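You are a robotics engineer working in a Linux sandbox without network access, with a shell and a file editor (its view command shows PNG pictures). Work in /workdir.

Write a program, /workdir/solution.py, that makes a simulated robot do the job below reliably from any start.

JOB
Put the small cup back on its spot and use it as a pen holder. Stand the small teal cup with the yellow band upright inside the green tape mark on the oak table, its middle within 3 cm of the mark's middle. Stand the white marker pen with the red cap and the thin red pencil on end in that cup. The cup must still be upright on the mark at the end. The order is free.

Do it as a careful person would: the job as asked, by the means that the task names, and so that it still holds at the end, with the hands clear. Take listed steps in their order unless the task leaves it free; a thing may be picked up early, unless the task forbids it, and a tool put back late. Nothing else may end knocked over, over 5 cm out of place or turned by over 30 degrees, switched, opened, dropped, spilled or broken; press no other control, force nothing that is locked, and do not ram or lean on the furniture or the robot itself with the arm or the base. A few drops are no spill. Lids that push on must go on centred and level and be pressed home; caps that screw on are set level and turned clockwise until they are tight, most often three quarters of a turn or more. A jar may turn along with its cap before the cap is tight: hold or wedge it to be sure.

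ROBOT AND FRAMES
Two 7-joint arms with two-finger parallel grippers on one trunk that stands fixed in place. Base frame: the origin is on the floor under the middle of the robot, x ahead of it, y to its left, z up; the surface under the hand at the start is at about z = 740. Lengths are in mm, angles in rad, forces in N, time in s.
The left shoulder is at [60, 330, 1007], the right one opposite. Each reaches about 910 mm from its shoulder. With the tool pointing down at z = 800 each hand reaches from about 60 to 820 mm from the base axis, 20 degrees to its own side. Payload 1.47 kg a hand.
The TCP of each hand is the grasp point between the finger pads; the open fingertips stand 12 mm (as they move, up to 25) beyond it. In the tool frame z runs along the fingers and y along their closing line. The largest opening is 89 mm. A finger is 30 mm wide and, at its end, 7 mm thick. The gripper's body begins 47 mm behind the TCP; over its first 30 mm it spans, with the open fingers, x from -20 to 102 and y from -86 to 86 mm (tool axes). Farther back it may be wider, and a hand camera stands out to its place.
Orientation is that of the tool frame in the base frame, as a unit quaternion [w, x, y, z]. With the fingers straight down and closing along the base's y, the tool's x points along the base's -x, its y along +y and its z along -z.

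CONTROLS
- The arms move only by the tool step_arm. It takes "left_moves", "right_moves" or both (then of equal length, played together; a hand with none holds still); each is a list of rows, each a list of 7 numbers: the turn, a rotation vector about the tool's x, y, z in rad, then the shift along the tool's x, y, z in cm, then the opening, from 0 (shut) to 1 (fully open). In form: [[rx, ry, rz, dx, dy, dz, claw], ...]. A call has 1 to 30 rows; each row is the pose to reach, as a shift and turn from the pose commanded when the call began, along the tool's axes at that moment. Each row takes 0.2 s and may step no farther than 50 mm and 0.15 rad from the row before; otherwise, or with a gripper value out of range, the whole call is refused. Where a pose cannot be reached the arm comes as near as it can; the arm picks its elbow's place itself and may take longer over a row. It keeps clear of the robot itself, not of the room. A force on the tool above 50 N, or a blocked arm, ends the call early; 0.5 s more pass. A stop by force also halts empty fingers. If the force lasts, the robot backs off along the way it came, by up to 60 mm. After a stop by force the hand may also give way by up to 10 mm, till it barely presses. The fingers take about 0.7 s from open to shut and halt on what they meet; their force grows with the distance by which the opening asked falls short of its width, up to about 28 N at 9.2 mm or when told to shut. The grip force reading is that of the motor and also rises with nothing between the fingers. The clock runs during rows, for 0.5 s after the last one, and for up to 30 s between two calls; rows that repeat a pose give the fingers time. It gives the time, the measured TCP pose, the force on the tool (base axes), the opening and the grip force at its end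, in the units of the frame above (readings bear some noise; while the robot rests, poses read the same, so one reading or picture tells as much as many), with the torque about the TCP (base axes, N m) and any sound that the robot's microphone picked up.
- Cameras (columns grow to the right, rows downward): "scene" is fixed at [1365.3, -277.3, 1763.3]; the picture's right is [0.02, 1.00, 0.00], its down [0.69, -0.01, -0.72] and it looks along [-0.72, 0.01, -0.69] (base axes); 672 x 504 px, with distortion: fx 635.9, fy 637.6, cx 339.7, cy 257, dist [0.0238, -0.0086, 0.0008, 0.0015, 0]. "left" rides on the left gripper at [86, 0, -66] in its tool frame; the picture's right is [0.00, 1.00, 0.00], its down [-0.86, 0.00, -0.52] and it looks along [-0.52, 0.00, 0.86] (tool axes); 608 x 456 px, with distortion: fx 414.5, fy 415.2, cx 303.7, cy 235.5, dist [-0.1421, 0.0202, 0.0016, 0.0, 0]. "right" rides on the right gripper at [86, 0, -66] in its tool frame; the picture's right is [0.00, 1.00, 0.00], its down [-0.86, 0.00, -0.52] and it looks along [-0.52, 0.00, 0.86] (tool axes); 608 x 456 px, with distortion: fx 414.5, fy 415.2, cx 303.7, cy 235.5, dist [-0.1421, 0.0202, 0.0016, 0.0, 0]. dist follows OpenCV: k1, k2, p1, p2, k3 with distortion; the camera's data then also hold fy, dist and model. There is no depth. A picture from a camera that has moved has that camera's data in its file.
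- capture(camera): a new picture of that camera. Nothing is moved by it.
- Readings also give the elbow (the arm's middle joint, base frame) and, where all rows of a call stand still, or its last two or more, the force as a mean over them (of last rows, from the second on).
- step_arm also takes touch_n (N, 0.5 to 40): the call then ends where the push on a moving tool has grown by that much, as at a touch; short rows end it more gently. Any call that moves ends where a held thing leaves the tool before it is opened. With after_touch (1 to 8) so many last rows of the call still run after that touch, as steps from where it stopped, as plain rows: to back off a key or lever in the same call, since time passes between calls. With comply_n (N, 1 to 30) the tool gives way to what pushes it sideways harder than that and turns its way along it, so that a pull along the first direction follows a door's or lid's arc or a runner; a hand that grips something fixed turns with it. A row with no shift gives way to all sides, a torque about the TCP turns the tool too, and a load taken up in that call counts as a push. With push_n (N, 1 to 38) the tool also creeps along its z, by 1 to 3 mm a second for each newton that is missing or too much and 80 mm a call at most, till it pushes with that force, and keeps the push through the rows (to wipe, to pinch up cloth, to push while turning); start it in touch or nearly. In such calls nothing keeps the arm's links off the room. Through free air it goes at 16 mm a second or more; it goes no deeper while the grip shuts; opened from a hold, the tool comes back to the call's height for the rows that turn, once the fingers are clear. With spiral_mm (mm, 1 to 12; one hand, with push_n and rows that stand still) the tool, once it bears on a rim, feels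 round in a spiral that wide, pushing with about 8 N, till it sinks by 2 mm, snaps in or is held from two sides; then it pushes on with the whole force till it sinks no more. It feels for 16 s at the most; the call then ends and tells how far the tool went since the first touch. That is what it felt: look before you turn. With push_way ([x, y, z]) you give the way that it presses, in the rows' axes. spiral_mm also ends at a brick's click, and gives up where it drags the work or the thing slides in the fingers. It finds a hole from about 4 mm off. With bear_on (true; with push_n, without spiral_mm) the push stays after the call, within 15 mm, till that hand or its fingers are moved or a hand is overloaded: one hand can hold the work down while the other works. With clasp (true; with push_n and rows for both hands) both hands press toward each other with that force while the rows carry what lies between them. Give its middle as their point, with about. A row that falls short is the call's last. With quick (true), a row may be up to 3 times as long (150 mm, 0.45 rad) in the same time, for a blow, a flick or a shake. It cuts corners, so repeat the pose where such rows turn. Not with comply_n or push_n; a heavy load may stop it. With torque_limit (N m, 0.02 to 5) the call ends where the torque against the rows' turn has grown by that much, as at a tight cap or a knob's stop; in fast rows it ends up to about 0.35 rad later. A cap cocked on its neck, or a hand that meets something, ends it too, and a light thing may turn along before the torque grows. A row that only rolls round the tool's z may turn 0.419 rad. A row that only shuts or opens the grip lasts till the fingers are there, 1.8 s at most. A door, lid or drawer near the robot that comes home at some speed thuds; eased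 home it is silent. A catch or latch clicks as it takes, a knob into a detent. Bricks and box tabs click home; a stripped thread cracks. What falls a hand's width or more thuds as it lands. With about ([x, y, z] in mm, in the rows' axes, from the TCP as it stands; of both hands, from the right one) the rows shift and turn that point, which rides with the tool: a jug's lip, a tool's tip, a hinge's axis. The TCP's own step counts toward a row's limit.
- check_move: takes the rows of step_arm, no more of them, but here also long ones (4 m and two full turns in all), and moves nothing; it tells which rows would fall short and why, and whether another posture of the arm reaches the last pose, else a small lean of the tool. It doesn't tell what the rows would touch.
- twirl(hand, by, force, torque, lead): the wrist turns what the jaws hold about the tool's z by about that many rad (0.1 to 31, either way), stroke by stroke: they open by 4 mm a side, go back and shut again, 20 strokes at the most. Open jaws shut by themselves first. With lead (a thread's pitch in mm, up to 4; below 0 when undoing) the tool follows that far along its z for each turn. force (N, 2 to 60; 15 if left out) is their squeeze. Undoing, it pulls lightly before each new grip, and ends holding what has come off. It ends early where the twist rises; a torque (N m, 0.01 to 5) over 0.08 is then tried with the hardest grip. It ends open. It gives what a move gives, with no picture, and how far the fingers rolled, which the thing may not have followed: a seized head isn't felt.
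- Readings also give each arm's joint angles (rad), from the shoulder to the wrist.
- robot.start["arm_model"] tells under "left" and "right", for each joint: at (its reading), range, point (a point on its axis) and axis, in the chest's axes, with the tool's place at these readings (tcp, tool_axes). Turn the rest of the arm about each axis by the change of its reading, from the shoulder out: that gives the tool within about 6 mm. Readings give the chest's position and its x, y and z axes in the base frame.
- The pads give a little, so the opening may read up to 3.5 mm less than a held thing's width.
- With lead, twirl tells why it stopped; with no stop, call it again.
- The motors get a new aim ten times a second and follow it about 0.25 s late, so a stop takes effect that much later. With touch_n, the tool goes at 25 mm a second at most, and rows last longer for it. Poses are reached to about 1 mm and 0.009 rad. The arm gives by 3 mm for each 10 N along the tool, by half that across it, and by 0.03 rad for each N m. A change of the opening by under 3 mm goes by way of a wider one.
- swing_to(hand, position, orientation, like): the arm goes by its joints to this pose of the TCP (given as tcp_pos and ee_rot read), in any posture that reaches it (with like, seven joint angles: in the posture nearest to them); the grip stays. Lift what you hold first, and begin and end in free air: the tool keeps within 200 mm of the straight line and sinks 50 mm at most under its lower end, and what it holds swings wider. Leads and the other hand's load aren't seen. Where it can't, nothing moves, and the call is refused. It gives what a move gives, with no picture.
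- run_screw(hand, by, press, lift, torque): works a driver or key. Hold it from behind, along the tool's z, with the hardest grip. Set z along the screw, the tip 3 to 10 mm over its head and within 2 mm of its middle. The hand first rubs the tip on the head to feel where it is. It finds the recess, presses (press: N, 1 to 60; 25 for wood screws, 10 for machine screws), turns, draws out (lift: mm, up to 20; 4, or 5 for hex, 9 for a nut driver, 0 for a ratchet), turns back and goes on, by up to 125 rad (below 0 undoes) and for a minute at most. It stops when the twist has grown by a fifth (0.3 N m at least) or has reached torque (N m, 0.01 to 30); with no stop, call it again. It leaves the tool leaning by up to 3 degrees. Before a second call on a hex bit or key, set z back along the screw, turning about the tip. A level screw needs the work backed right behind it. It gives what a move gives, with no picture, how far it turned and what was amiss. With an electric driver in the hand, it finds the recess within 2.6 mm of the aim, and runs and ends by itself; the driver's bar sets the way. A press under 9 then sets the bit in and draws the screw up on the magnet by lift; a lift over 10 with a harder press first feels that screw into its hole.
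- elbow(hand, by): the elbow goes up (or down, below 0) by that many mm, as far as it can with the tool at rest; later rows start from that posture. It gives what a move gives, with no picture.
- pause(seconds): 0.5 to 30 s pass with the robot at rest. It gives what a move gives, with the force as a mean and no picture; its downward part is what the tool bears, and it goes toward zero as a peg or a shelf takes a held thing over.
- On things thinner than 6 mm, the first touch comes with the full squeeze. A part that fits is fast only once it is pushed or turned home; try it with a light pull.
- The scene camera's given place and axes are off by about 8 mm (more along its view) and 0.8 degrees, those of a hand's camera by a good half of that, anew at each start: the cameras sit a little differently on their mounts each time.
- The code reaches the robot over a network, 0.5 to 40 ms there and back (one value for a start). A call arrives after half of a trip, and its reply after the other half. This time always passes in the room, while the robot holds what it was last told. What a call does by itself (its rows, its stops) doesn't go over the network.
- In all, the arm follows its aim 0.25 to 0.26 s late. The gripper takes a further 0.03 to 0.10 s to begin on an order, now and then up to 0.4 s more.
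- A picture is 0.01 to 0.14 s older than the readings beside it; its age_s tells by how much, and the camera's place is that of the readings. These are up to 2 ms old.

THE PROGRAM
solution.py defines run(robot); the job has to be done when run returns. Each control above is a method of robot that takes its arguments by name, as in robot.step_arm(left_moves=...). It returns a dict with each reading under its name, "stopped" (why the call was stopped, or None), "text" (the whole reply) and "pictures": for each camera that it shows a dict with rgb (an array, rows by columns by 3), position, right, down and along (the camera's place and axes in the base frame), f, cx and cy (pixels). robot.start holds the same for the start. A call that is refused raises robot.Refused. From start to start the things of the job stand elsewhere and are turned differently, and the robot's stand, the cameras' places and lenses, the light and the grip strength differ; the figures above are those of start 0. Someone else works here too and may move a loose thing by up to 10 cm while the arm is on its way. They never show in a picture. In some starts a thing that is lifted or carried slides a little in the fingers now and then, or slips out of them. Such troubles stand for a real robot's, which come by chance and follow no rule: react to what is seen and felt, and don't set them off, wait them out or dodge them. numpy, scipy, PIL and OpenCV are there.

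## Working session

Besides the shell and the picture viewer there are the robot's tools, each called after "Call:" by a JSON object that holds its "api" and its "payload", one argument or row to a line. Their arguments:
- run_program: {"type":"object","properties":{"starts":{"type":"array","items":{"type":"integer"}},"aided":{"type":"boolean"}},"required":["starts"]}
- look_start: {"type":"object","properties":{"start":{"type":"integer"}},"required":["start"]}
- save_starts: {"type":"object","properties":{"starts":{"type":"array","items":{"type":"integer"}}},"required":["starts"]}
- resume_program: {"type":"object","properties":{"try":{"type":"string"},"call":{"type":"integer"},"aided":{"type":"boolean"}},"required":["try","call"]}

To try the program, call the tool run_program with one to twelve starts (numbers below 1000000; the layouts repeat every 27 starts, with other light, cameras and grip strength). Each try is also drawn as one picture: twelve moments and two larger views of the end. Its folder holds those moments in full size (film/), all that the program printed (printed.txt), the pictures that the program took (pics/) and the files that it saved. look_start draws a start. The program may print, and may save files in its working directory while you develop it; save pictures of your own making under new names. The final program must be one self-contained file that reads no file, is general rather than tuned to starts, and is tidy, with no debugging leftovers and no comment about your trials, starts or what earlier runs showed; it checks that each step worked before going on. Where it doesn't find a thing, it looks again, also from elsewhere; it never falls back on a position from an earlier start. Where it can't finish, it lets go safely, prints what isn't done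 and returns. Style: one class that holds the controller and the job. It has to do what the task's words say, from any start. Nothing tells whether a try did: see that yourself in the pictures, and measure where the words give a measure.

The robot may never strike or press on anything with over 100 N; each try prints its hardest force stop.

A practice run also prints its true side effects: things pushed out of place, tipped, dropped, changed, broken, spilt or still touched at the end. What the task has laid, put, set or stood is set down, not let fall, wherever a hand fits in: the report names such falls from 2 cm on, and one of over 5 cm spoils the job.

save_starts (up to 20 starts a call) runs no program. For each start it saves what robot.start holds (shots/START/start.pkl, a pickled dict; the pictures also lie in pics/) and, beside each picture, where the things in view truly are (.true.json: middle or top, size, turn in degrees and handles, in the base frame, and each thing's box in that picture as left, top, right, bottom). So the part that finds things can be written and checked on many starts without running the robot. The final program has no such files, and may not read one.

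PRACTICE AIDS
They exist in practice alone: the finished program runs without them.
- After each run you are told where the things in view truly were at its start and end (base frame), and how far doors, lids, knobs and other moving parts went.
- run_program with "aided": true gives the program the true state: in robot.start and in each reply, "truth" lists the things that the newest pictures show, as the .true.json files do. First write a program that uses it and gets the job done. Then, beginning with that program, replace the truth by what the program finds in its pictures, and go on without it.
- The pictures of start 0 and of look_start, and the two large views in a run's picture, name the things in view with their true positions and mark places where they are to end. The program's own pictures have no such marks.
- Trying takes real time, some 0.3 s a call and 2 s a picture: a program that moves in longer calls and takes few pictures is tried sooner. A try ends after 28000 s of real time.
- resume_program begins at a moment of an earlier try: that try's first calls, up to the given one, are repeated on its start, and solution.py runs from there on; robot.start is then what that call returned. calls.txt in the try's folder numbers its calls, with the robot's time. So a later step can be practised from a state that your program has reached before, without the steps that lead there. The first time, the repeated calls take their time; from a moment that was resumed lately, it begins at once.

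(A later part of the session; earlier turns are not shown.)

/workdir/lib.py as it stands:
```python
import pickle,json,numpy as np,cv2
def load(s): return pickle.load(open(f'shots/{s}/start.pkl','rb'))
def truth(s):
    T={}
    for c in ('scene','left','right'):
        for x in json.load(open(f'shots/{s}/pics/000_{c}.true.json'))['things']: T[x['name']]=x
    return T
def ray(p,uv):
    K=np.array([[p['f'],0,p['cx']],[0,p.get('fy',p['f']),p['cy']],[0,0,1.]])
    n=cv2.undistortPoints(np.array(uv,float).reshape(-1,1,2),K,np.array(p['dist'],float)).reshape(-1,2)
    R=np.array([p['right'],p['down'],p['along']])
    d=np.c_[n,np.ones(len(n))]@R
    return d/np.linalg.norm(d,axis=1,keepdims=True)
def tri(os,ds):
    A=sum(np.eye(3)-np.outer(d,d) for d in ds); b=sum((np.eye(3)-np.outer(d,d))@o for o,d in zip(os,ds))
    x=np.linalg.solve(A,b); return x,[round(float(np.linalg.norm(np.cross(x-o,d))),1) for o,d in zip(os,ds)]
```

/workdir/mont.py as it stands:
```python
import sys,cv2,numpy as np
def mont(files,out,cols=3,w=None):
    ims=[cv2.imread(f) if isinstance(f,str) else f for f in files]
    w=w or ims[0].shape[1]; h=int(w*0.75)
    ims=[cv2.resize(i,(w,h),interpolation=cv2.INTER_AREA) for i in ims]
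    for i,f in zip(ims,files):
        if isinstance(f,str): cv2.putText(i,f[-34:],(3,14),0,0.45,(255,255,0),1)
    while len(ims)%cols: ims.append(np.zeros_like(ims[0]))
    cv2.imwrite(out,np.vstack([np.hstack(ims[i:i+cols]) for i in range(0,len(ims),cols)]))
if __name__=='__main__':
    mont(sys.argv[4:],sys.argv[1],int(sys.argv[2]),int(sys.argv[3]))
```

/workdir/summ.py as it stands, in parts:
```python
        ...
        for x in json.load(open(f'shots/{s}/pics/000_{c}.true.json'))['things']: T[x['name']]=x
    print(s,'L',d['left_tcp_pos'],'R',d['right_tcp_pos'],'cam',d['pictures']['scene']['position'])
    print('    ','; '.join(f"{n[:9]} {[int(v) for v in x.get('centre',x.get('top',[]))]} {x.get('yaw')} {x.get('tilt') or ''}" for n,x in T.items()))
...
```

View /workdir/runs/003_start0/film.png

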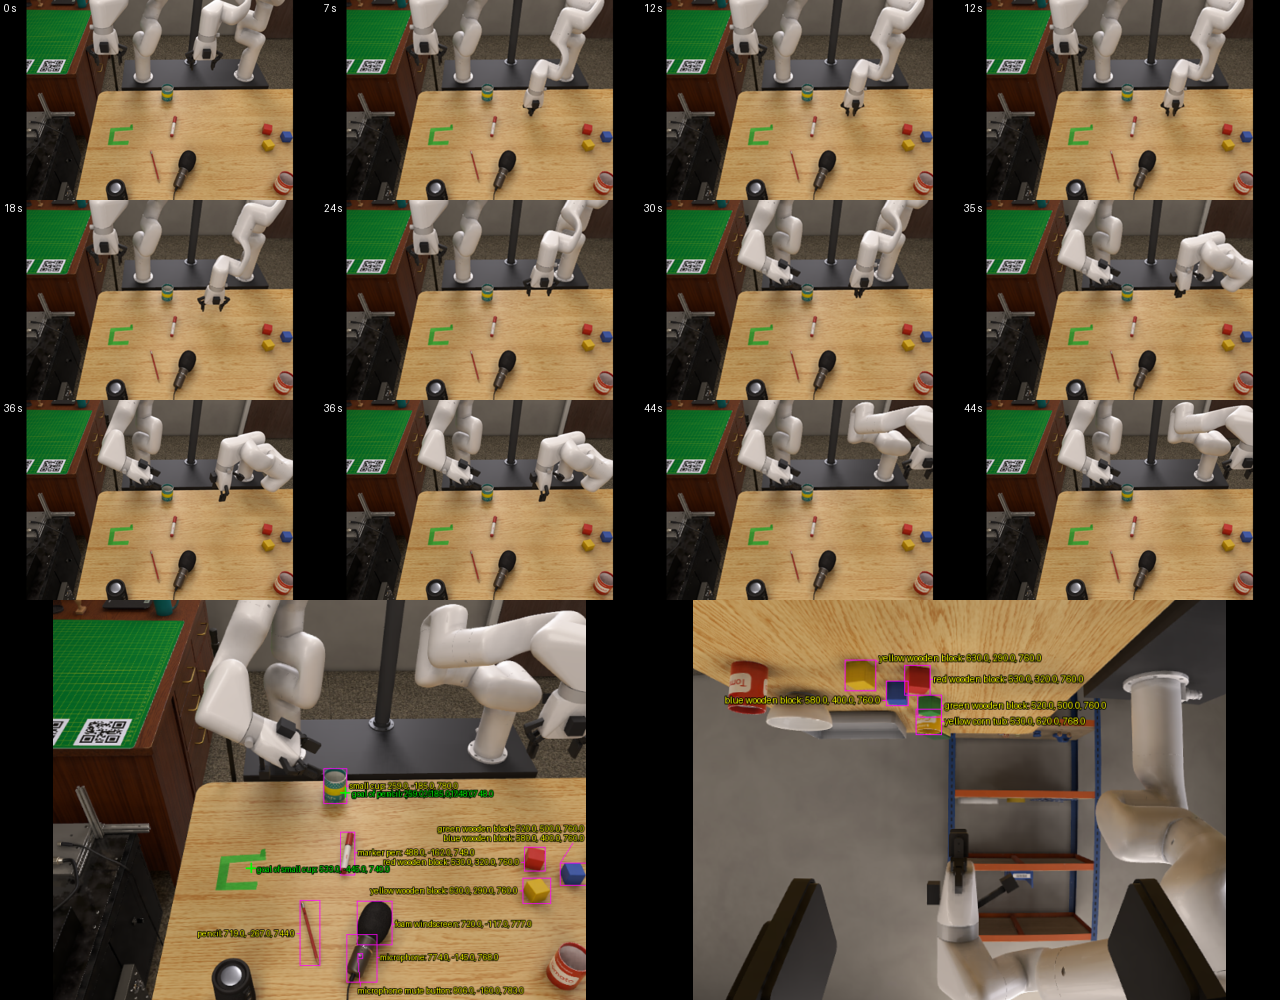

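```bash
cd /workdir; python - <<'E'
import cv2,numpy as np,pickle
from lib import *
from scipy.spatial.transform import Rotation as Rot
def q2R(q): return Rot.from_quat([q[1],q[2],q[3],q[0]]).as_matrix()
log=pickle.load(open('runs/003_start0/log.pkl','rb'))
def proj(p,X):
    R=np.array([p['right'],p['down'],p['along']]);K=np.array([[p['f'],0,p['cx']],[0,p['fy'],p['cy']],[0,0,1.]])
    return cv2.projectPoints((X-p['position'])@R.T,np.zeros(3),np.zeros(3),K,np.array(p['dist']))[0].reshape(-1,2)
ims=[];last=None
for tag,r in log:
    if 'left_tcp_pos' in r: last=r
    if tag=='cap' and 'right' in r['pictures']:
        p=r['pictures']['right']; R=q2R(last['left_ee_rot']); o=np.array(last['left_tcp_pos'])
        ax=0 if len(ims)<2 else 1
        a,b=np.meshgrid(np.arange(-130,130,1/3),np.arange(-200,40,1/3))
        X=o+a.reshape(-1,1)*R[:,ax]+b.reshape(-1,1)*R[:,2]
        uv=proj(p,X).reshape(*a.shape,2).astype(np.float32)
        im=cv2.remap(p['rgb'][...,::-1].copy(),uv,None,cv2.INTER_CUBIC); im=(255*(im/255.)**0.55).astype(np.uint8)
        for v in range(-120,130,20): cv2.line(im,((v+130)*3,0),((v+130)*3,10),(0,255,255)); cv2.putText(im,str(v),((v+130)*3,20),0,0.4,(0,255,255))
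        for v in range(-200,40,20): cv2.line(im,(0,(v+200)*3),(10,(v+200)*3),(0,255,255)); cv2.putText(im,str(v),(12,(v+200)*3),0,0.4,(0,255,255))
        for v in range(-120,130,20):
            for w in range(-200,40,20): cv2.circle(im,((v+130)*3,(w+200)*3),1,(0,0,255),-1)
        ims.append(im)
cv2.imwrite('v/a.png',np.vstack([np.hstack(ims[:2]),np.hstack(ims[2:])]))
print(log[3][1]['truth'], log[5][1]['stopped'])
E
python mont.py v/b.png 2 608 runs/003_start0/pics/{005,012}_left.png
```

```text
[{'name': 'small cup', 'centre': [259.0, -185.0, 780.0], 'size': [66.0, 66.0, 81.0], 'yaw': -165.0, 'tilt': 0, 'foot_top_z': [740.0, 821.0]}, {'name': 'green tape mark', 'top': [533.0, -445.0, 740.0], 'size': [104.0, 90.0], 'yaw': -90.0}, {'name': 'marker pen', 'centre': [488.0, -162.0, 749.0], 'size': [135.0, 20.0, 18.0], 'yaw': 168.0, 'tilt': 0, 'foot_top_z': [740.0, 758.0]}, {'name': 'pencil', 'centre': [719.0, -267.0, 744.0], 'size': [172.0, 8.0, 8.0], 'yaw': 12.0, 'tilt': 0, 'foot_top_z': [740.0, 748.0]}, {'name': 'red wooden block', 'centre': [530.0, 320.0, 760.0], 'size': [40.0, 40.0, 40.0], 'yaw': -110.0, 'tilt': 0, 'foot_top_z': [740.0, 780.0]}, {'name': 'yellow wooden block', 'centre': [630.0, 290.0, 760.0], 'size': [40.0, 40.0, 40.0], 'yaw': -76.0, 'tilt': 0, 'foot_top_z': [740.0, 780.0]}, {'name': 'foam windscreen', 'centre': [720.0, -117.0, 777.0], 'size': [71.0, 71.0, 94.0], 'yaw': -26.0, 'tilt': 82, 'foot_top_z': [735.0, 819.0]}, {'name': 'blue wooden block', 'centre': [580.0, 400.0, 760.0], 'size': [40.0, 40.0, 40.0], 'yaw': -93.0, 'tilt': 0, 'foot_top_z': [740.0, 780.0]}, {'name': 'microphone', 'centre': [774.0, -145.0, 768.0], 'size': [41.0, 41.0, 168.0], 'yaw': -26.0, 'tilt': 82, 'foot_top_z': [736.0, 801.0]}] stopped in row 20 (left hand): the force on the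 tool changed by as much as was asked; the commanded pose now lies on the row's line, as far along as the tool got
```

View /workdir/v/a.png

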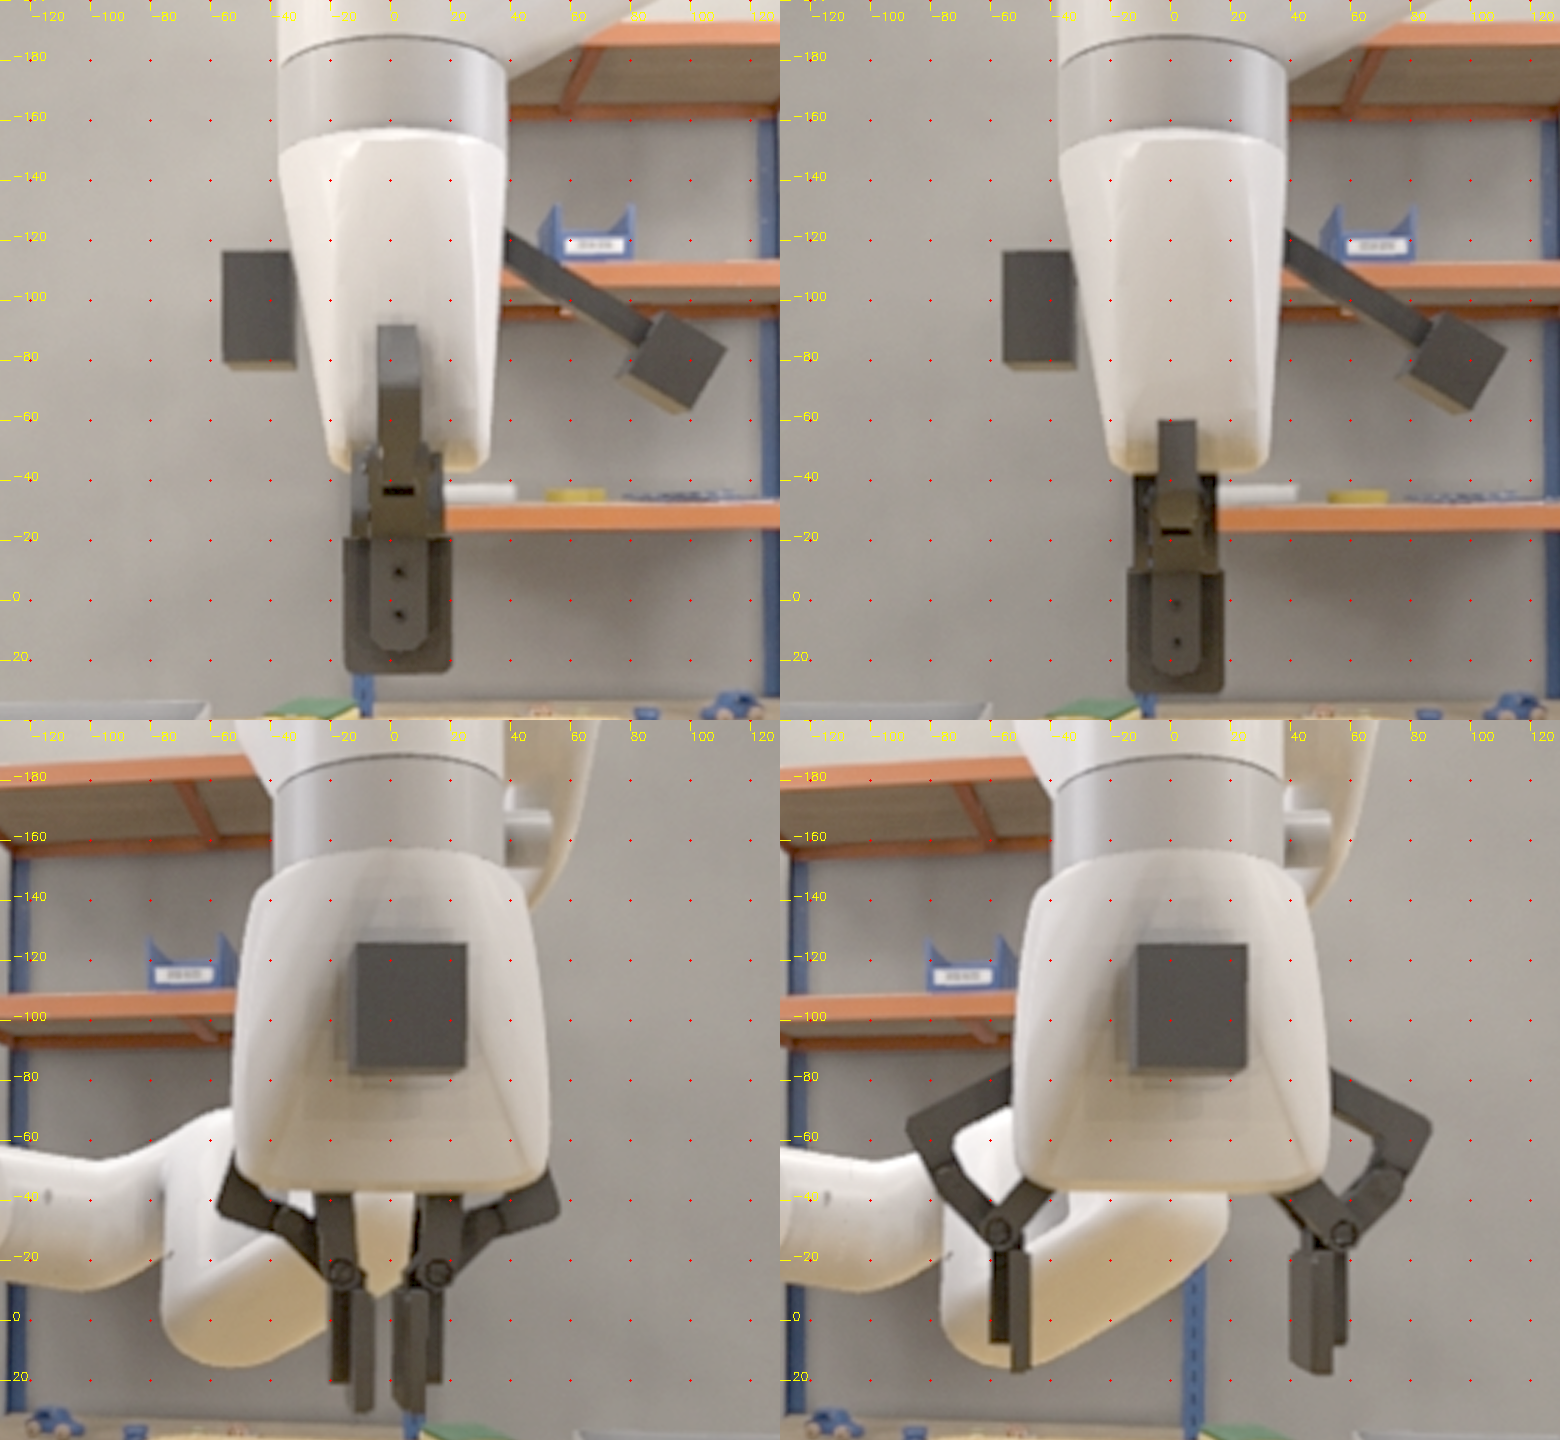

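View /workdir/v/b.png

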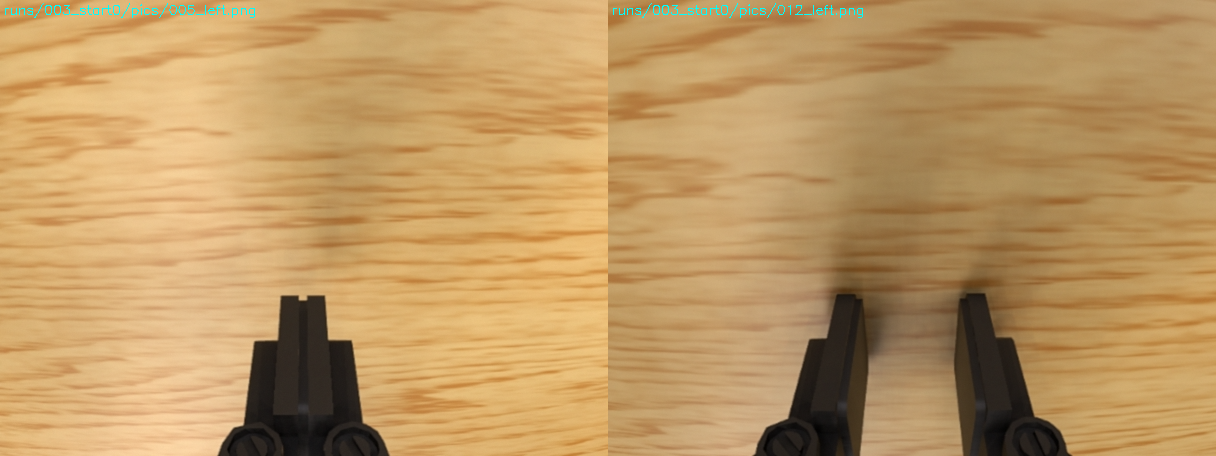

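```bash
cd /workdir; cat > kin.py <<'E'
import numpy as np
from scipy.spatial.transform import Rotation as Rot
def q2R(q): return Rot.from_quat([q[1],q[2],q[3],q[0]]).as_matrix()
def fk(m,q,chest=np.array([0,0,1007.])):
    q=np.atleast_2d(q); n=len(q)
    R=np.tile(np.eye(3),(n,1,1)); t=np.tile(chest,(n,1)); P=[];A=[]
    for j in range(7):
        a=np.array(m['axis'][j]); a=a/np.linalg.norm(a); p=np.array(m['point'][j])
        P.append(R@p+t); A.append(R@a)
        R=R@Rot.from_rotvec((q[:,j]-m['at'][j])[:,None]*a).as_matrix()
        t=P[-1]-R@p
    return R@np.array(m['tcp'])+t,R@np.array(m['tool_axes']).T,np.stack(P,1),np.stack(A,1)
def step(m,q,p,R,w=300,lam=10,W=None):
    p0,R0,P,A=fk(m,q)
    e=np.c_[p-p0,w*Rot.from_matrix(R@R0.transpose(0,2,1)).as_rotvec()]
    J=np.concatenate([np.cross(A,p0[:,None]-P),w*A],2).transpose(0,2,1)
    Jt=J.transpose(0,2,1)
    if W is not None: Jt=Jt*W[:,None]
    return q+(Jt@np.linalg.solve(J@Jt+lam**2*np.eye(6),e[...,None]))[...,0]
E
python - <<'E'
from kin import *; from lib import *
np.set_printoptions(precision=3,suppress=True,linewidth=200)
M=load(0)['arm_model']
log=pickle.load(open('runs/003_start0/log.pkl','rb'))
prev=load(0)
for tag,r in log:
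    if 'left_tcp_pos' not in r: continue
    h='right' if 'mv right' in tag else 'left'
    q=np.array(r[h+'_joint angles']); p,R,P,A=fk(M[h],q)
    p0,R0=np.array(prev[h+'_tcp_pos']),q2R(prev[h+'_ee_rot']); p1,R1=np.array(r[h+'_tcp_pos']),q2R(r[h+'_ee_rot'])
    qs=np.array([prev[h+'_joint angles']]); w=Rot.from_matrix(R0.T@R1).as_rotvec()
    for s in np.linspace(0,1,20):
        for _ in range(2): qs=step(M[h],qs,p0+s*(p1-p0),R0@Rot.from_rotvec(s*w).as_matrix())
    print(tag[:30],'fk err',p[0]-p1,'elb',P[0,3]-r[h+'_elbow'],'pred-actual',qs[0]-q)
    prev=r
for s in range(40):
    d=load(s); print(s,d['left_joint angles'],d['left_elbow'],d['right_joint angles'],d['right_elbow'])
for h in M:
    p,R,P,A=fk(M[h],np.zeros(7)); print(h,p,R,P,A)
E
```

```text
mv left [400, 50, 800] 0 {} fk err [-0.259  0.749 -0.62 ] elb [-0.901  0.67  -1.307] pred-actual [ 0.03  -0.001 -0.029 -0.     0.01  -0.001 -0.01 ]
mv left [400, 50, 755] 0 {'tou fk err [0.451 0.028 0.186] elb [-1.079  2.906 -0.648] pred-actual [ 0.009  0.    -0.007  0.     0.002  0.001  0.001]
pause fk err [0.451 0.028 0.186] elb [-1.079  2.906 -0.648] pred-actual [ 0.002  0.    -0.001  0.    -0.002  0.001  0.004]
mv left [400, 50, 790] 0.3 {} fk err [0.265 0.302 0.114] elb [ 0.094 -0.708  0.258] pred-actual [ 0.006  0.    -0.005 -0.     0.001  0.001 -0.001]
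mv left [400, 50, 755] 0.3 {'t fk err [ 0.296 -0.684  0.436] elb [-0.594 -0.943  0.416] pred-actual [ 0.004 -0.    -0.004  0.002  0.002 -0.001 -0.003]
mv left [400, 50, 790] 0.6 {} fk err [-0.358 -0.128 -0.326] elb [1.767 0.504 1.12 ] pred-actual [ 0.004 -0.001 -0.005 -0.001  0.002  0.001 -0.004]
mv left [400, 50, 750] 0.6 {'t fk err [ 0.528 -0.148  0.632] elb [ 1.64   1.545 -0.063] pred-actual [ 0.006  0.001 -0.006  0.     0.003  0.001 -0.002]
mv left [400, 50, 790] 1 {} fk err [-0.296  0.323 -0.503] elb [ 0.431  1.7   -0.74 ] pred-actual [ 0.004 -0.    -0.004 -0.002  0.003  0.002 -0.003]
mv left [400, 50, 745] 1 {'tou fk err [ 0.163 -0.112 -0.021] elb [-0.812 -1.519 -1.225] pred-actual [ 0.008 -0.001 -0.007  0.001  0.005 -0.001 -0.002]
mv left [450, 50, 950] 1 {} fk err [0.322 0.304 0.207] elb [-1.706  0.247  1.173] pred-actual [ 0.029  0.    -0.028  0.     0.002 -0.     0.   ]
mv right [450, -250, 1030] 1 { fk err [ 0.263 -0.576  0.151] elb [-1.852  0.463 -0.14 ] pred-actual [-0.036 -0.003  0.034  0.001  0.005  0.005 -0.003]
mv left [450, 50, 950] 0.1 {} fk err [0.789 0.1   0.932] elb [-1.706  0.247  1.173] pred-actual [ 0.     0.001  0.001  0.001  0.     0.    -0.   ]
mv left [450, 50, 950] 0.1 {} fk err [-0.398 -0.382 -0.392] elb [-0.988  0.972  2.272] pred-actual [ 0.87  -1.663 -2.052  0.129  1.505 -1.132 -0.877]
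mv left [450, 50, 950] 1 {} fk err [ 0.016  0.219 -0.23 ] elb [-1.109  1.556  2.567] pred-actual [ 0.001 -0.     0.001 -0.001  0.     0.001 -0.001]
elbow fk err [ 0.085  0.23  -0.017] elb [-0.76   4.537  2.993] pred-actual [-0.098 -0.122 -0.119  0.001  0.115 -0.145  0.002]
swing fk err [-0.107 -0.267  0.236] elb [ 0.532 -3.448 -1.365] pred-actual [ 1.028  3.039  1.661 -0.063 -2.333  0.599 -4.215]
0 [0.756, 0.045, 0.084, 1.719, -0.003, 1.377, -2.302] [105.1, 281.2, 1296.8] [-1.244, -0.384, 0.705, 1.873, 0.246, 1.566, 2.566] [68.4, -249.3, 1296.4]
1 [0.288, 0.229, 0.387, 1.415, -0.086, 1.513, -2.471] [163.6, 277.1, 1279.4] [1.166, -0.859, -0.599, 2.115, -0.45, 1.768, -2.491] [10.5, -519.6, 1234.0]
2 [0.826, -0.461, -0.623, 2.114, -0.265, 1.417, -2.847] [18.0, 417.7, 1288.4] [0.093, 0.133, 0.426, 1.658, -0.056, 1.363, -2.615] [141.8, -298.8, 1289.7]
3 [0.677, 0.026, 0.126, 1.51, -0.003, 1.604, -2.339] [104.4, 288.1, 1298.9] [-1.105, -0.581, 0.468, 1.99, 0.251, 1.677, 2.464] [26.6, -212.1, 1280.6]
4 [1.107, -0.438, -0.424, 2.073, -0.176, 1.473, -2.405] [41.1, 414.3, 1291.4] [1.473, -0.36, -0.885, 2.042, -0.283, 1.342, -2.456] [93.2, -405.6, 1294.2]
5 [1.241, -0.428, -0.695, 2.007, -0.271, 1.477, -2.522] [65.0, 422.9, 1289.7] [1.26, -0.248, -0.716, 2.023, -0.166, 1.312, -2.538] [85.8, -373.4, 1301.6]
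6 [1.468, -0.726, -0.791, 2.051, -0.494, 1.639, -2.358] [81.1, 501.0, 1250.5] [-0.482, 0.138, -0.225, 1.539, 0.031, 1.468, 2.433] [134.6, -380.1, 1289.4]
7 [0.757, 0.047, 0.082, 1.747, -0.003, 1.347, -2.3] [106.1, 278.9, 1297.4] [-1.066, -0.597, 0.567, 2.136, 0.307, 1.529, 2.546] [26.5, -202.4, 1273.4]
8 [0.674, -0.321, -0.258, 2.084, -0.082, 1.368, -2.697] [32.0, 365.3, 1301.4] [1.415, -0.55, -0.838, 2.131, -0.405, 1.412, -2.416] [78.2, -456.9, 1276.3]
9 [1.145, -0.829, -0.63, 2.204, -0.45, 1.651, -2.494] [10.1, 512.3, 1234.0] [0.754, -0.227, -0.082, 1.857, -0.019, 1.51, -2.468] [51.2, -342.3, 1303.6]
10 [1.464, -0.833, -0.74, 2.039, -0.534, 1.754, -2.335] [74.7, 524.6, 1232.3] [0.641, -0.216, 0.026, 1.95, 0.005, 1.408, -2.475] [50.2, -334.8, 1302.6]
11 [0.96, -0.433, -0.314, 2.018, -0.129, 1.539, -2.464] [27.7, 402.0, 1293.2] [0.984, -0.372, -0.318, 1.974, -0.113, 1.524, -2.449] [40.3, -388.6, 1297.7]
12 [-1.004, -0.588, 0.768, 2.107, 0.398, 1.491, 2.78] [19.9, 199.5, 1272.2] [0.672, -0.201, 0.005, 1.874, 0.0, 1.466, -2.466] [57.1, -333.0, 1303.6]
13 [1.047, -0.412, -0.368, 1.909, -0.145, 1.618, -2.44] [39.6, 401.2, 1295.1] [1.002, -0.415, -0.34, 2.009, -0.134, 1.529, -2.447] [33.1, -402.7, 1295.1]
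14 [1.103, -0.4, -0.407, 1.939, -0.155, 1.574, -2.417] [48.7, 400.3, 1293.6] [-0.803, -0.257, 0.0, 1.918, 0.0, 1.48, 2.339] [44.8, -312.8, 1302.3]
15 [1.297, -0.646, -0.773, 2.231, -0.44, 1.421, -2.436] [60.9, 480.1, 1263.7] [0.073, 0.154, 0.445, 1.672, -0.068, 1.332, -2.611] [151.3, -299.1, 1287.8]
16 [-1.018, -0.429, 0.831, 2.053, 0.318, 1.398, 2.85] [48.8, 232.7, 1288.3] [0.501, -0.031, 0.066, 1.861, 0.002, 1.312, -2.576] [94.3, -304.1, 1301.6]
17 [1.101, -0.698, -0.424, 2.108, -0.271, 1.681, -2.403] [11.9, 473.2, 1260.3] [0.744, -0.218, -0.077, 1.787, -0.016, 1.571, -2.473] [53.0, -339.8, 1304.5]
18 [0.688, -0.271, -0.251, 2.115, -0.07, 1.29, -2.677] [44.2, 357.6, 1302.9] [1.124, -0.49, -0.433, 2.016, -0.199, 1.576, -2.405] [35.6, -426.3, 1289.4]
19 [1.11, -0.572, -0.424, 2.016, -0.225, 1.655, -2.414] [26.3, 447.8, 1277.9] [0.806, -0.295, -0.155, 1.95, -0.045, 1.484, -2.478] [41.8, -360.4, 1302.3]
20 [1.108, -0.618, -0.422, 2.03, -0.241, 1.684, -2.412] [19.7, 454.7, 1273.6] [1.475, -0.377, -0.888, 2.058, -0.298, 1.339, -2.449] [94.4, -409.0, 1290.7]
21 [0.948, -0.414, -0.3, 1.979, -0.119, 1.56, -2.47] [31.7, 396.5, 1295.4] [0.984, -0.37, -0.318, 1.99, -0.113, 1.504, -2.447] [42.0, -388.7, 1297.9]
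22 [1.417, -0.932, -0.698, 2.096, -0.559, 1.806, -2.334] [62.3, 544.9, 1213.9] [0.637, -0.213, 0.024, 1.845, 0.005, 1.51, -2.48] [51.3, -334.2, 1305.9]
23 [0.93, -0.557, -0.705, 2.152, -0.353, 1.442, -2.789] [14.0, 445.4, 1278.1] [0.358, 0.258, 0.351, 1.499, -0.089, 1.4, -2.428] [169.9, -271.3, 1278.1]
24 [1.133, -0.728, -0.651, 2.227, -0.415, 1.534, -2.51] [21.7, 493.3, 1256.0] [0.984, -0.346, -0.311, 1.997, -0.105, 1.477, -2.442] [45.2, -383.5, 1298.8]
25 [1.07, -0.443, -0.401, 2.093, -0.169, 1.463, -2.417] [38.8, 409.3, 1290.6] [1.1, -0.583, -0.431, 2.117, -0.232, 1.562, -2.407] [23.7, -446.1, 1277.1]
26 [1.086, -0.499, -0.41, 2.044, -0.192, 1.562, -2.419] [34.5, 427.1, 1285.5] [1.016, -0.466, -0.365, 2.094, -0.162, 1.487, -2.44] [29.4, -416.5, 1290.6]
27 [0.663, 0.08, 0.208, 1.712, -0.017, 1.347, -2.269] [111.3, 273.4, 1293.8] [-1.068, -0.59, 0.6, 2.117, 0.319, 1.531, 2.578] [21.9, -202.2, 1274.1]
28 [0.716, 0.03, 0.093, 1.524, -0.003, 1.588, -2.335] [105.8, 286.4, 1295.1] [1.309, -0.88, -0.653, 2.08, -0.501, 1.794, -2.409] [40.9, -532.8, 1226.8]
29 [1.485, -0.749, -0.766, 1.986, -0.499, 1.723, -2.353] [78.5, 504.8, 1245.2] [1.449, -0.295, -0.857, 1.969, -0.225, 1.374, -2.484] [97.1, -384.9, 1295.2]
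30 [0.712, -0.012, 0.07, 1.578, 0.0, 1.574, -2.36] [95.2, 297.3, 1299.7] [-1.234, -0.374, 0.702, 1.831, 0.239, 1.6, 2.583] [69.5, -253.8, 1290.8]
31 [0.93, -0.389, -0.283, 2.023, -0.106, 1.494, -2.466] [33.3, 390.6, 1297.8] [1.007, -0.182, -0.485, 1.995, -0.087, 1.307, -2.59] [77.2, -350.4, 1304.7]
32 [0.932, -0.375, -0.281, 2.035, -0.103, 1.47, -2.461] [36.0, 385.2, 1297.5] [1.129, -0.475, -0.431, 1.958, -0.194, 1.618, -2.41] [43.8, -423.4, 1288.2]
33 [1.477, -0.607, -0.853, 2.098, -0.447, 1.482, -2.379] [86.5, 471.5, 1267.0] [0.812, -0.276, -0.15, 1.936, -0.042, 1.48, -2.471] [45.5, -357.1, 1303.5]
34 [0.545, 0.152, 0.162, 1.62, -0.024, 1.372, -2.433] [139.0, 275.1, 1288.0] [-1.031, -0.412, 0.38, 2.058, 0.15, 1.468, 2.447] [40.3, -257.0, 1295.0]
35 [1.119, -0.316, -0.613, 2.089, -0.187, 1.318, -2.566] [62.0, 388.3, 1297.0] [0.813, -0.3, -0.164, 1.916, -0.049, 1.522, -2.482] [41.2, -365.0, 1303.8]
36 [1.433, -0.838, -0.77, 2.14, -0.548, 1.658, -2.335] [70.9, 525.4, 1230.8] [0.532, -0.079, 0.002, 1.941, 0.0, 1.279, -2.608] [84.0, -314.4, 1302.4]
37 [1.112, -0.579, -0.431, 2.059, -0.23, 1.616, -2.407] [28.1, 446.0, 1278.3] [0.948, -0.363, -0.293, 2.086, -0.105, 1.407, -2.452] [37.6, -384.1, 1300.2]
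38 [0.646, -0.414, -0.278, 2.168, -0.113, 1.374, -2.73] [10.0, 383.9, 1295.6] [1.117, -0.473, -0.426, 2.004, -0.19, 1.574, -2.41] [40.4, -421.7, 1290.4]
39 [1.461, -0.719, -0.801, 2.079, -0.494, 1.606, -2.36] [77.7, 499.4, 1249.6] [0.532, -0.077, 0.003, 1.934, 0.0, 1.285, -2.606] [85.0, -313.4, 1304.9]
left [[ -41.052  329.968 1889.28 ]] [[[-1.  0. -0.]
  [-0. -1.  0.]
  [-0.  0.  1.]]] [[[  60.     330.    1007.   ]
  [  60.     330.    1007.   ]
  [  59.959  330.027 1300.002]
  [ 112.49   329.97  1299.985]
  [  34.937  329.985 1642.481]
  [  34.937  329.985 1642.481]
  [ -41.051  329.964 1739.48 ]]] [[[ 0.  0. -1.]
  [ 0.  1.  0.]
  [ 0.  0. -1.]
  [-0.  1.  0.]
  [ 0.  0. -1.]
  [-0.  1. -0.]
  [ 0. -0. -1.]]]
right [[ -40.963 -330.078 1889.274]] [[[-1.  0.  0.]
  [-0. -1. -0.]
  [ 0. -0.  1.]]] [[[  60.    -330.    1007.   ]
  [  60.    -330.    1007.   ]
  [  60.017 -329.986 1300.01 ]
  [ 112.51  -330.05  1300.035]
  [  35.068 -330.004 1642.527]
  [  35.068 -330.004 1642.527]
  [ -40.982 -330.057 1739.574]]] [[[ 0.  0.  1.]
  [ 0.  1.  0.]
  [ 0. -0.  1.]
  [ 0.  1.  0.]
  [ 0. -0.  1.]
  [-0.  1.  0.]
  [ 0. -0.  1.]]]
```

```bash
cd /workdir; (cat kin.py; cat <<'E'
import time,pickle
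np.set_printoptions(precision=3,suppress=True,linewidth=200)
def R2q(R):
    x,y,z,w=Rot.from_matrix(R).as_quat(); return [float(w),float(x),float(y),float(z)]
def run(robot):
    M=robot.start['arm_model']; log=[]
    def sw(h,q):
        p,R,_,_=fk(M[h],np.array(q,float)); t=time.time()
        try: r=robot.swing_to(hand=h,position=p[0].tolist(),orientation=R2q(R[0]),like=list(map(float,q)))
        except robot.Refused as e: print('refused',h,q,e); return
        print(h,q,'->',np.array(r[h+'_joint angles'])-q,'pos',p[0],np.array(r[h+'_tcp_pos'])-p[0],'t',r['t'],'real',time.time()-t,r['stopped'],[k for k in r if 'left' not in k and 'right' not in k])
        log.append((r,robot.capture(camera='scene')))
    sw('left',[0,-0.3,0,1.8,0,1.64,-1.57])
    sw('right',[0,-0.3,0,1.8,0,1.64,-1.57])
    sw('left',[0,0.4,0.4,1.6,-0.2,1.2,1.5])
    sw('left',[0.2,0.4,0.3,2.0,0.8,-0.5,-0.5])
    sw('left',[0.2,0.4,0.3,2.0,2.0,1.0,-2.0])
    sw('left',[0,-0.3,0,1.8,0,1.64,-1.57])
    sw('right',[0.7,1.0,0,0.9,0,0.3,0])
    sw('right',[0.7,1.0,0,0.9,0.5,0.0,-0.5])
    sw('right',[0,-0.3,0,1.8,0,1.64,-1.57])
    for c in ('left','right'): log.append((None,robot.capture(camera=c)))
    pickle.dump(log,open('log.pkl','wb'))
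E
) > solution.py
```

```text
(no output)
```

Call:
{"api": "run_program", "payload": {
  "starts": [4],
  "aided": true
}}

```text
start 4: the program ran to its end; ended at 24 s after 20 calls; force stops 0; side effects: none; picture: runs/004_start4/film.png
truly, at the start (base frame, mm): small cup middle [579.0, 61.0, 780.0], turned 173.0 degrees; green tape mark top [617.0, 195.0, 740.0], turned 90.0 degrees; marker pen middle [785.0, -282.0, 749.0], turned 152.0 degrees; pencil middle [416.0, 16.0, 744.0], turned -27.0 degrees; foam windscreen middle [430.0, -133.0, 777.0], turned 154.0 degrees; microphone middle [376.0, -105.0, 768.0], turned 154.0 degrees; microphone mute button middle [344.0, -90.0, 783.0], slid to -0.0 (shut 0.0, open 2.0); black speaker middle [264.0, 169.0, 802.0], turned -38.0 degrees
truly, at the end (base frame, mm): small cup middle [579.0, 61.0, 780.0], turned 173.0 degrees; green tape mark top [617.0, 195.0, 740.0], turned 90.0 degrees; marker pen middle [785.0, -282.0, 749.0], turned 152.0 degrees; pencil middle [416.0, 16.0, 744.0], turned -27.0 degrees; black speaker middle [264.0, 169.0, 802.0], turned -38.0 degrees; foam windscreen middle [430.0, -133.0, 777.0], turned 154.0 degrees; microphone middle [376.0, -105.0, 768.0], turned 154.0 degrees
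truly, parts that move: microphone mute button slides from 0 (shut) to 2 (open) mm: -0 at the start, -0 to -0 on the way, -0 at the end
left [0, -0.3, 0, 1.8, 0, 1.64, -1.57] -> [-0.003 -0.002  0.002  0.001  0.    -0.001  0.004] pos [ 436.144  330.034 1157.292] [-0.244  0.066  0.208] t 2.0 real 2.5203678607940674 None ['stopped', 'text', 't', 'chest position', 'chest axes', 'truth', 'pictures']
right [0, -0.3, 0, 1.8, 0, 1.64, -1.57] -> [-0.002  0.002  0.002 -0.001 -0.002  0.001  0.001] pos [ 436.111 -330.071 1157.292] [ 0.289  0.371 -0.092] t 4.4 real 3.9272005558013916 None ['stopped', 'text', 't', 'chest position', 'chest axes', 'truth', 'pictures']
left [0, 0.4, 0.4, 1.6, -0.2, 1.2, 1.5] -> [ 0.037 -0.004 -0.044 -0.001  0.018 -0.001 -0.006] pos [603.647 152.315 948.105] [-0.247 -1.015 -0.005] t 8.6 real 3.9881274700164795 None ['stopped', 'text', 't', 'chest position', 'chest axes', 'truth', 'pictures']
left [0.2, 0.4, 0.3, 2.0, 0.8, -0.5, -0.5] -> [ 0.034 -0.007 -0.043  0.005 -0.016  0.015  0.032] pos [ 714.198  141.843 1005.873] [-0.398 -0.243 -0.473] t 11.6 real 3.373295545578003 None ['stopped', 'text', 't', 'chest position', 'chest axes', 'truth', 'pictures']
left [0.2, 0.4, 0.3, 2.0, 2.0, 1.0, -2.0] -> [ 0.015 -0.002 -0.017  0.     0.     0.005  0.009] pos [553.679 -99.947 985.469] [0.221 0.147 0.831] t 14.3 real 2.669046640396118 None ['stopped', 'text', 't', 'chest position', 'chest axes', 'truth', 'pictures']
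left [0, -0.3, 0, 1.8, 0, 1.64, -1.57] -> [-0.049  0.     0.037 -0.001  0.014  0.001 -0.013] pos [ 436.144  330.034 1157.292] [-0.044  0.466 -0.092] t 17.4 real 3.4486083984375 None ['stopped', 'text', 't', 'chest position', 'chest axes', 'truth', 'pictures']
right [0.7, 1.0, 0, 0.9, 0, 0.3, 0] -> [ 0.017 -0.002 -0.031  0.002  0.044  0.002 -0.016] pos [724.167 229.372 999.869] [-0.367 -0.072  0.231] t 19.9 real 3.141684055328369 None ['stopped', 'text', 't', 'chest position', 'chest axes', 'truth', 'pictures']
right [0.7, 1.0, 0, 0.9, 0.5, 0.0, -0.5] -> [ 0.007  0.002 -0.01  -0.005  0.018  0.005 -0.008] pos [ 755.943  208.516 1066.972] [-0.343  0.484  0.228] t 21.3 real 1.6242988109588623 None ['stopped', 'text', 't', 'chest position', 'chest axes', 'truth', 'pictures']
right [0, -0.3, 0, 1.8, 0, 1.64, -1.57] -> [ 0.002 -0.005 -0.005  0.006  0.002 -0.003 -0.001] pos [ 436.111 -330.071 1157.292] [-0.911 -0.429 -0.192] t 23.9 real 3.4972262382507324 None ['stopped', 'text', 't', 'chest position', 'chest axes', 'truth', 'pictures']
```

```bash
cd /workdir; ls runs/004_start4/pics; python mont.py v/a.png 3 600 $(ls runs/004_start4/pics/*.png | tail -10 | sed -n '1,4p;6,10p')
```

```text
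000_left.json
000_left.png
000_right.json
000_right.png
000_scene.json
000_scene.png
002_scene.json
002_scene.png
004_scene.json
004_scene.png
006_scene.json
006_scene.png
008_scene.json
008_scene.png
010_scene.json
010_scene.png
012_scene.json
012_scene.png
014_scene.json
014_scene.png
016_scene.json
016_scene.png
018_scene.json
018_scene.png
019_left.json
019_left.png
020_right.json
020_right.png
```

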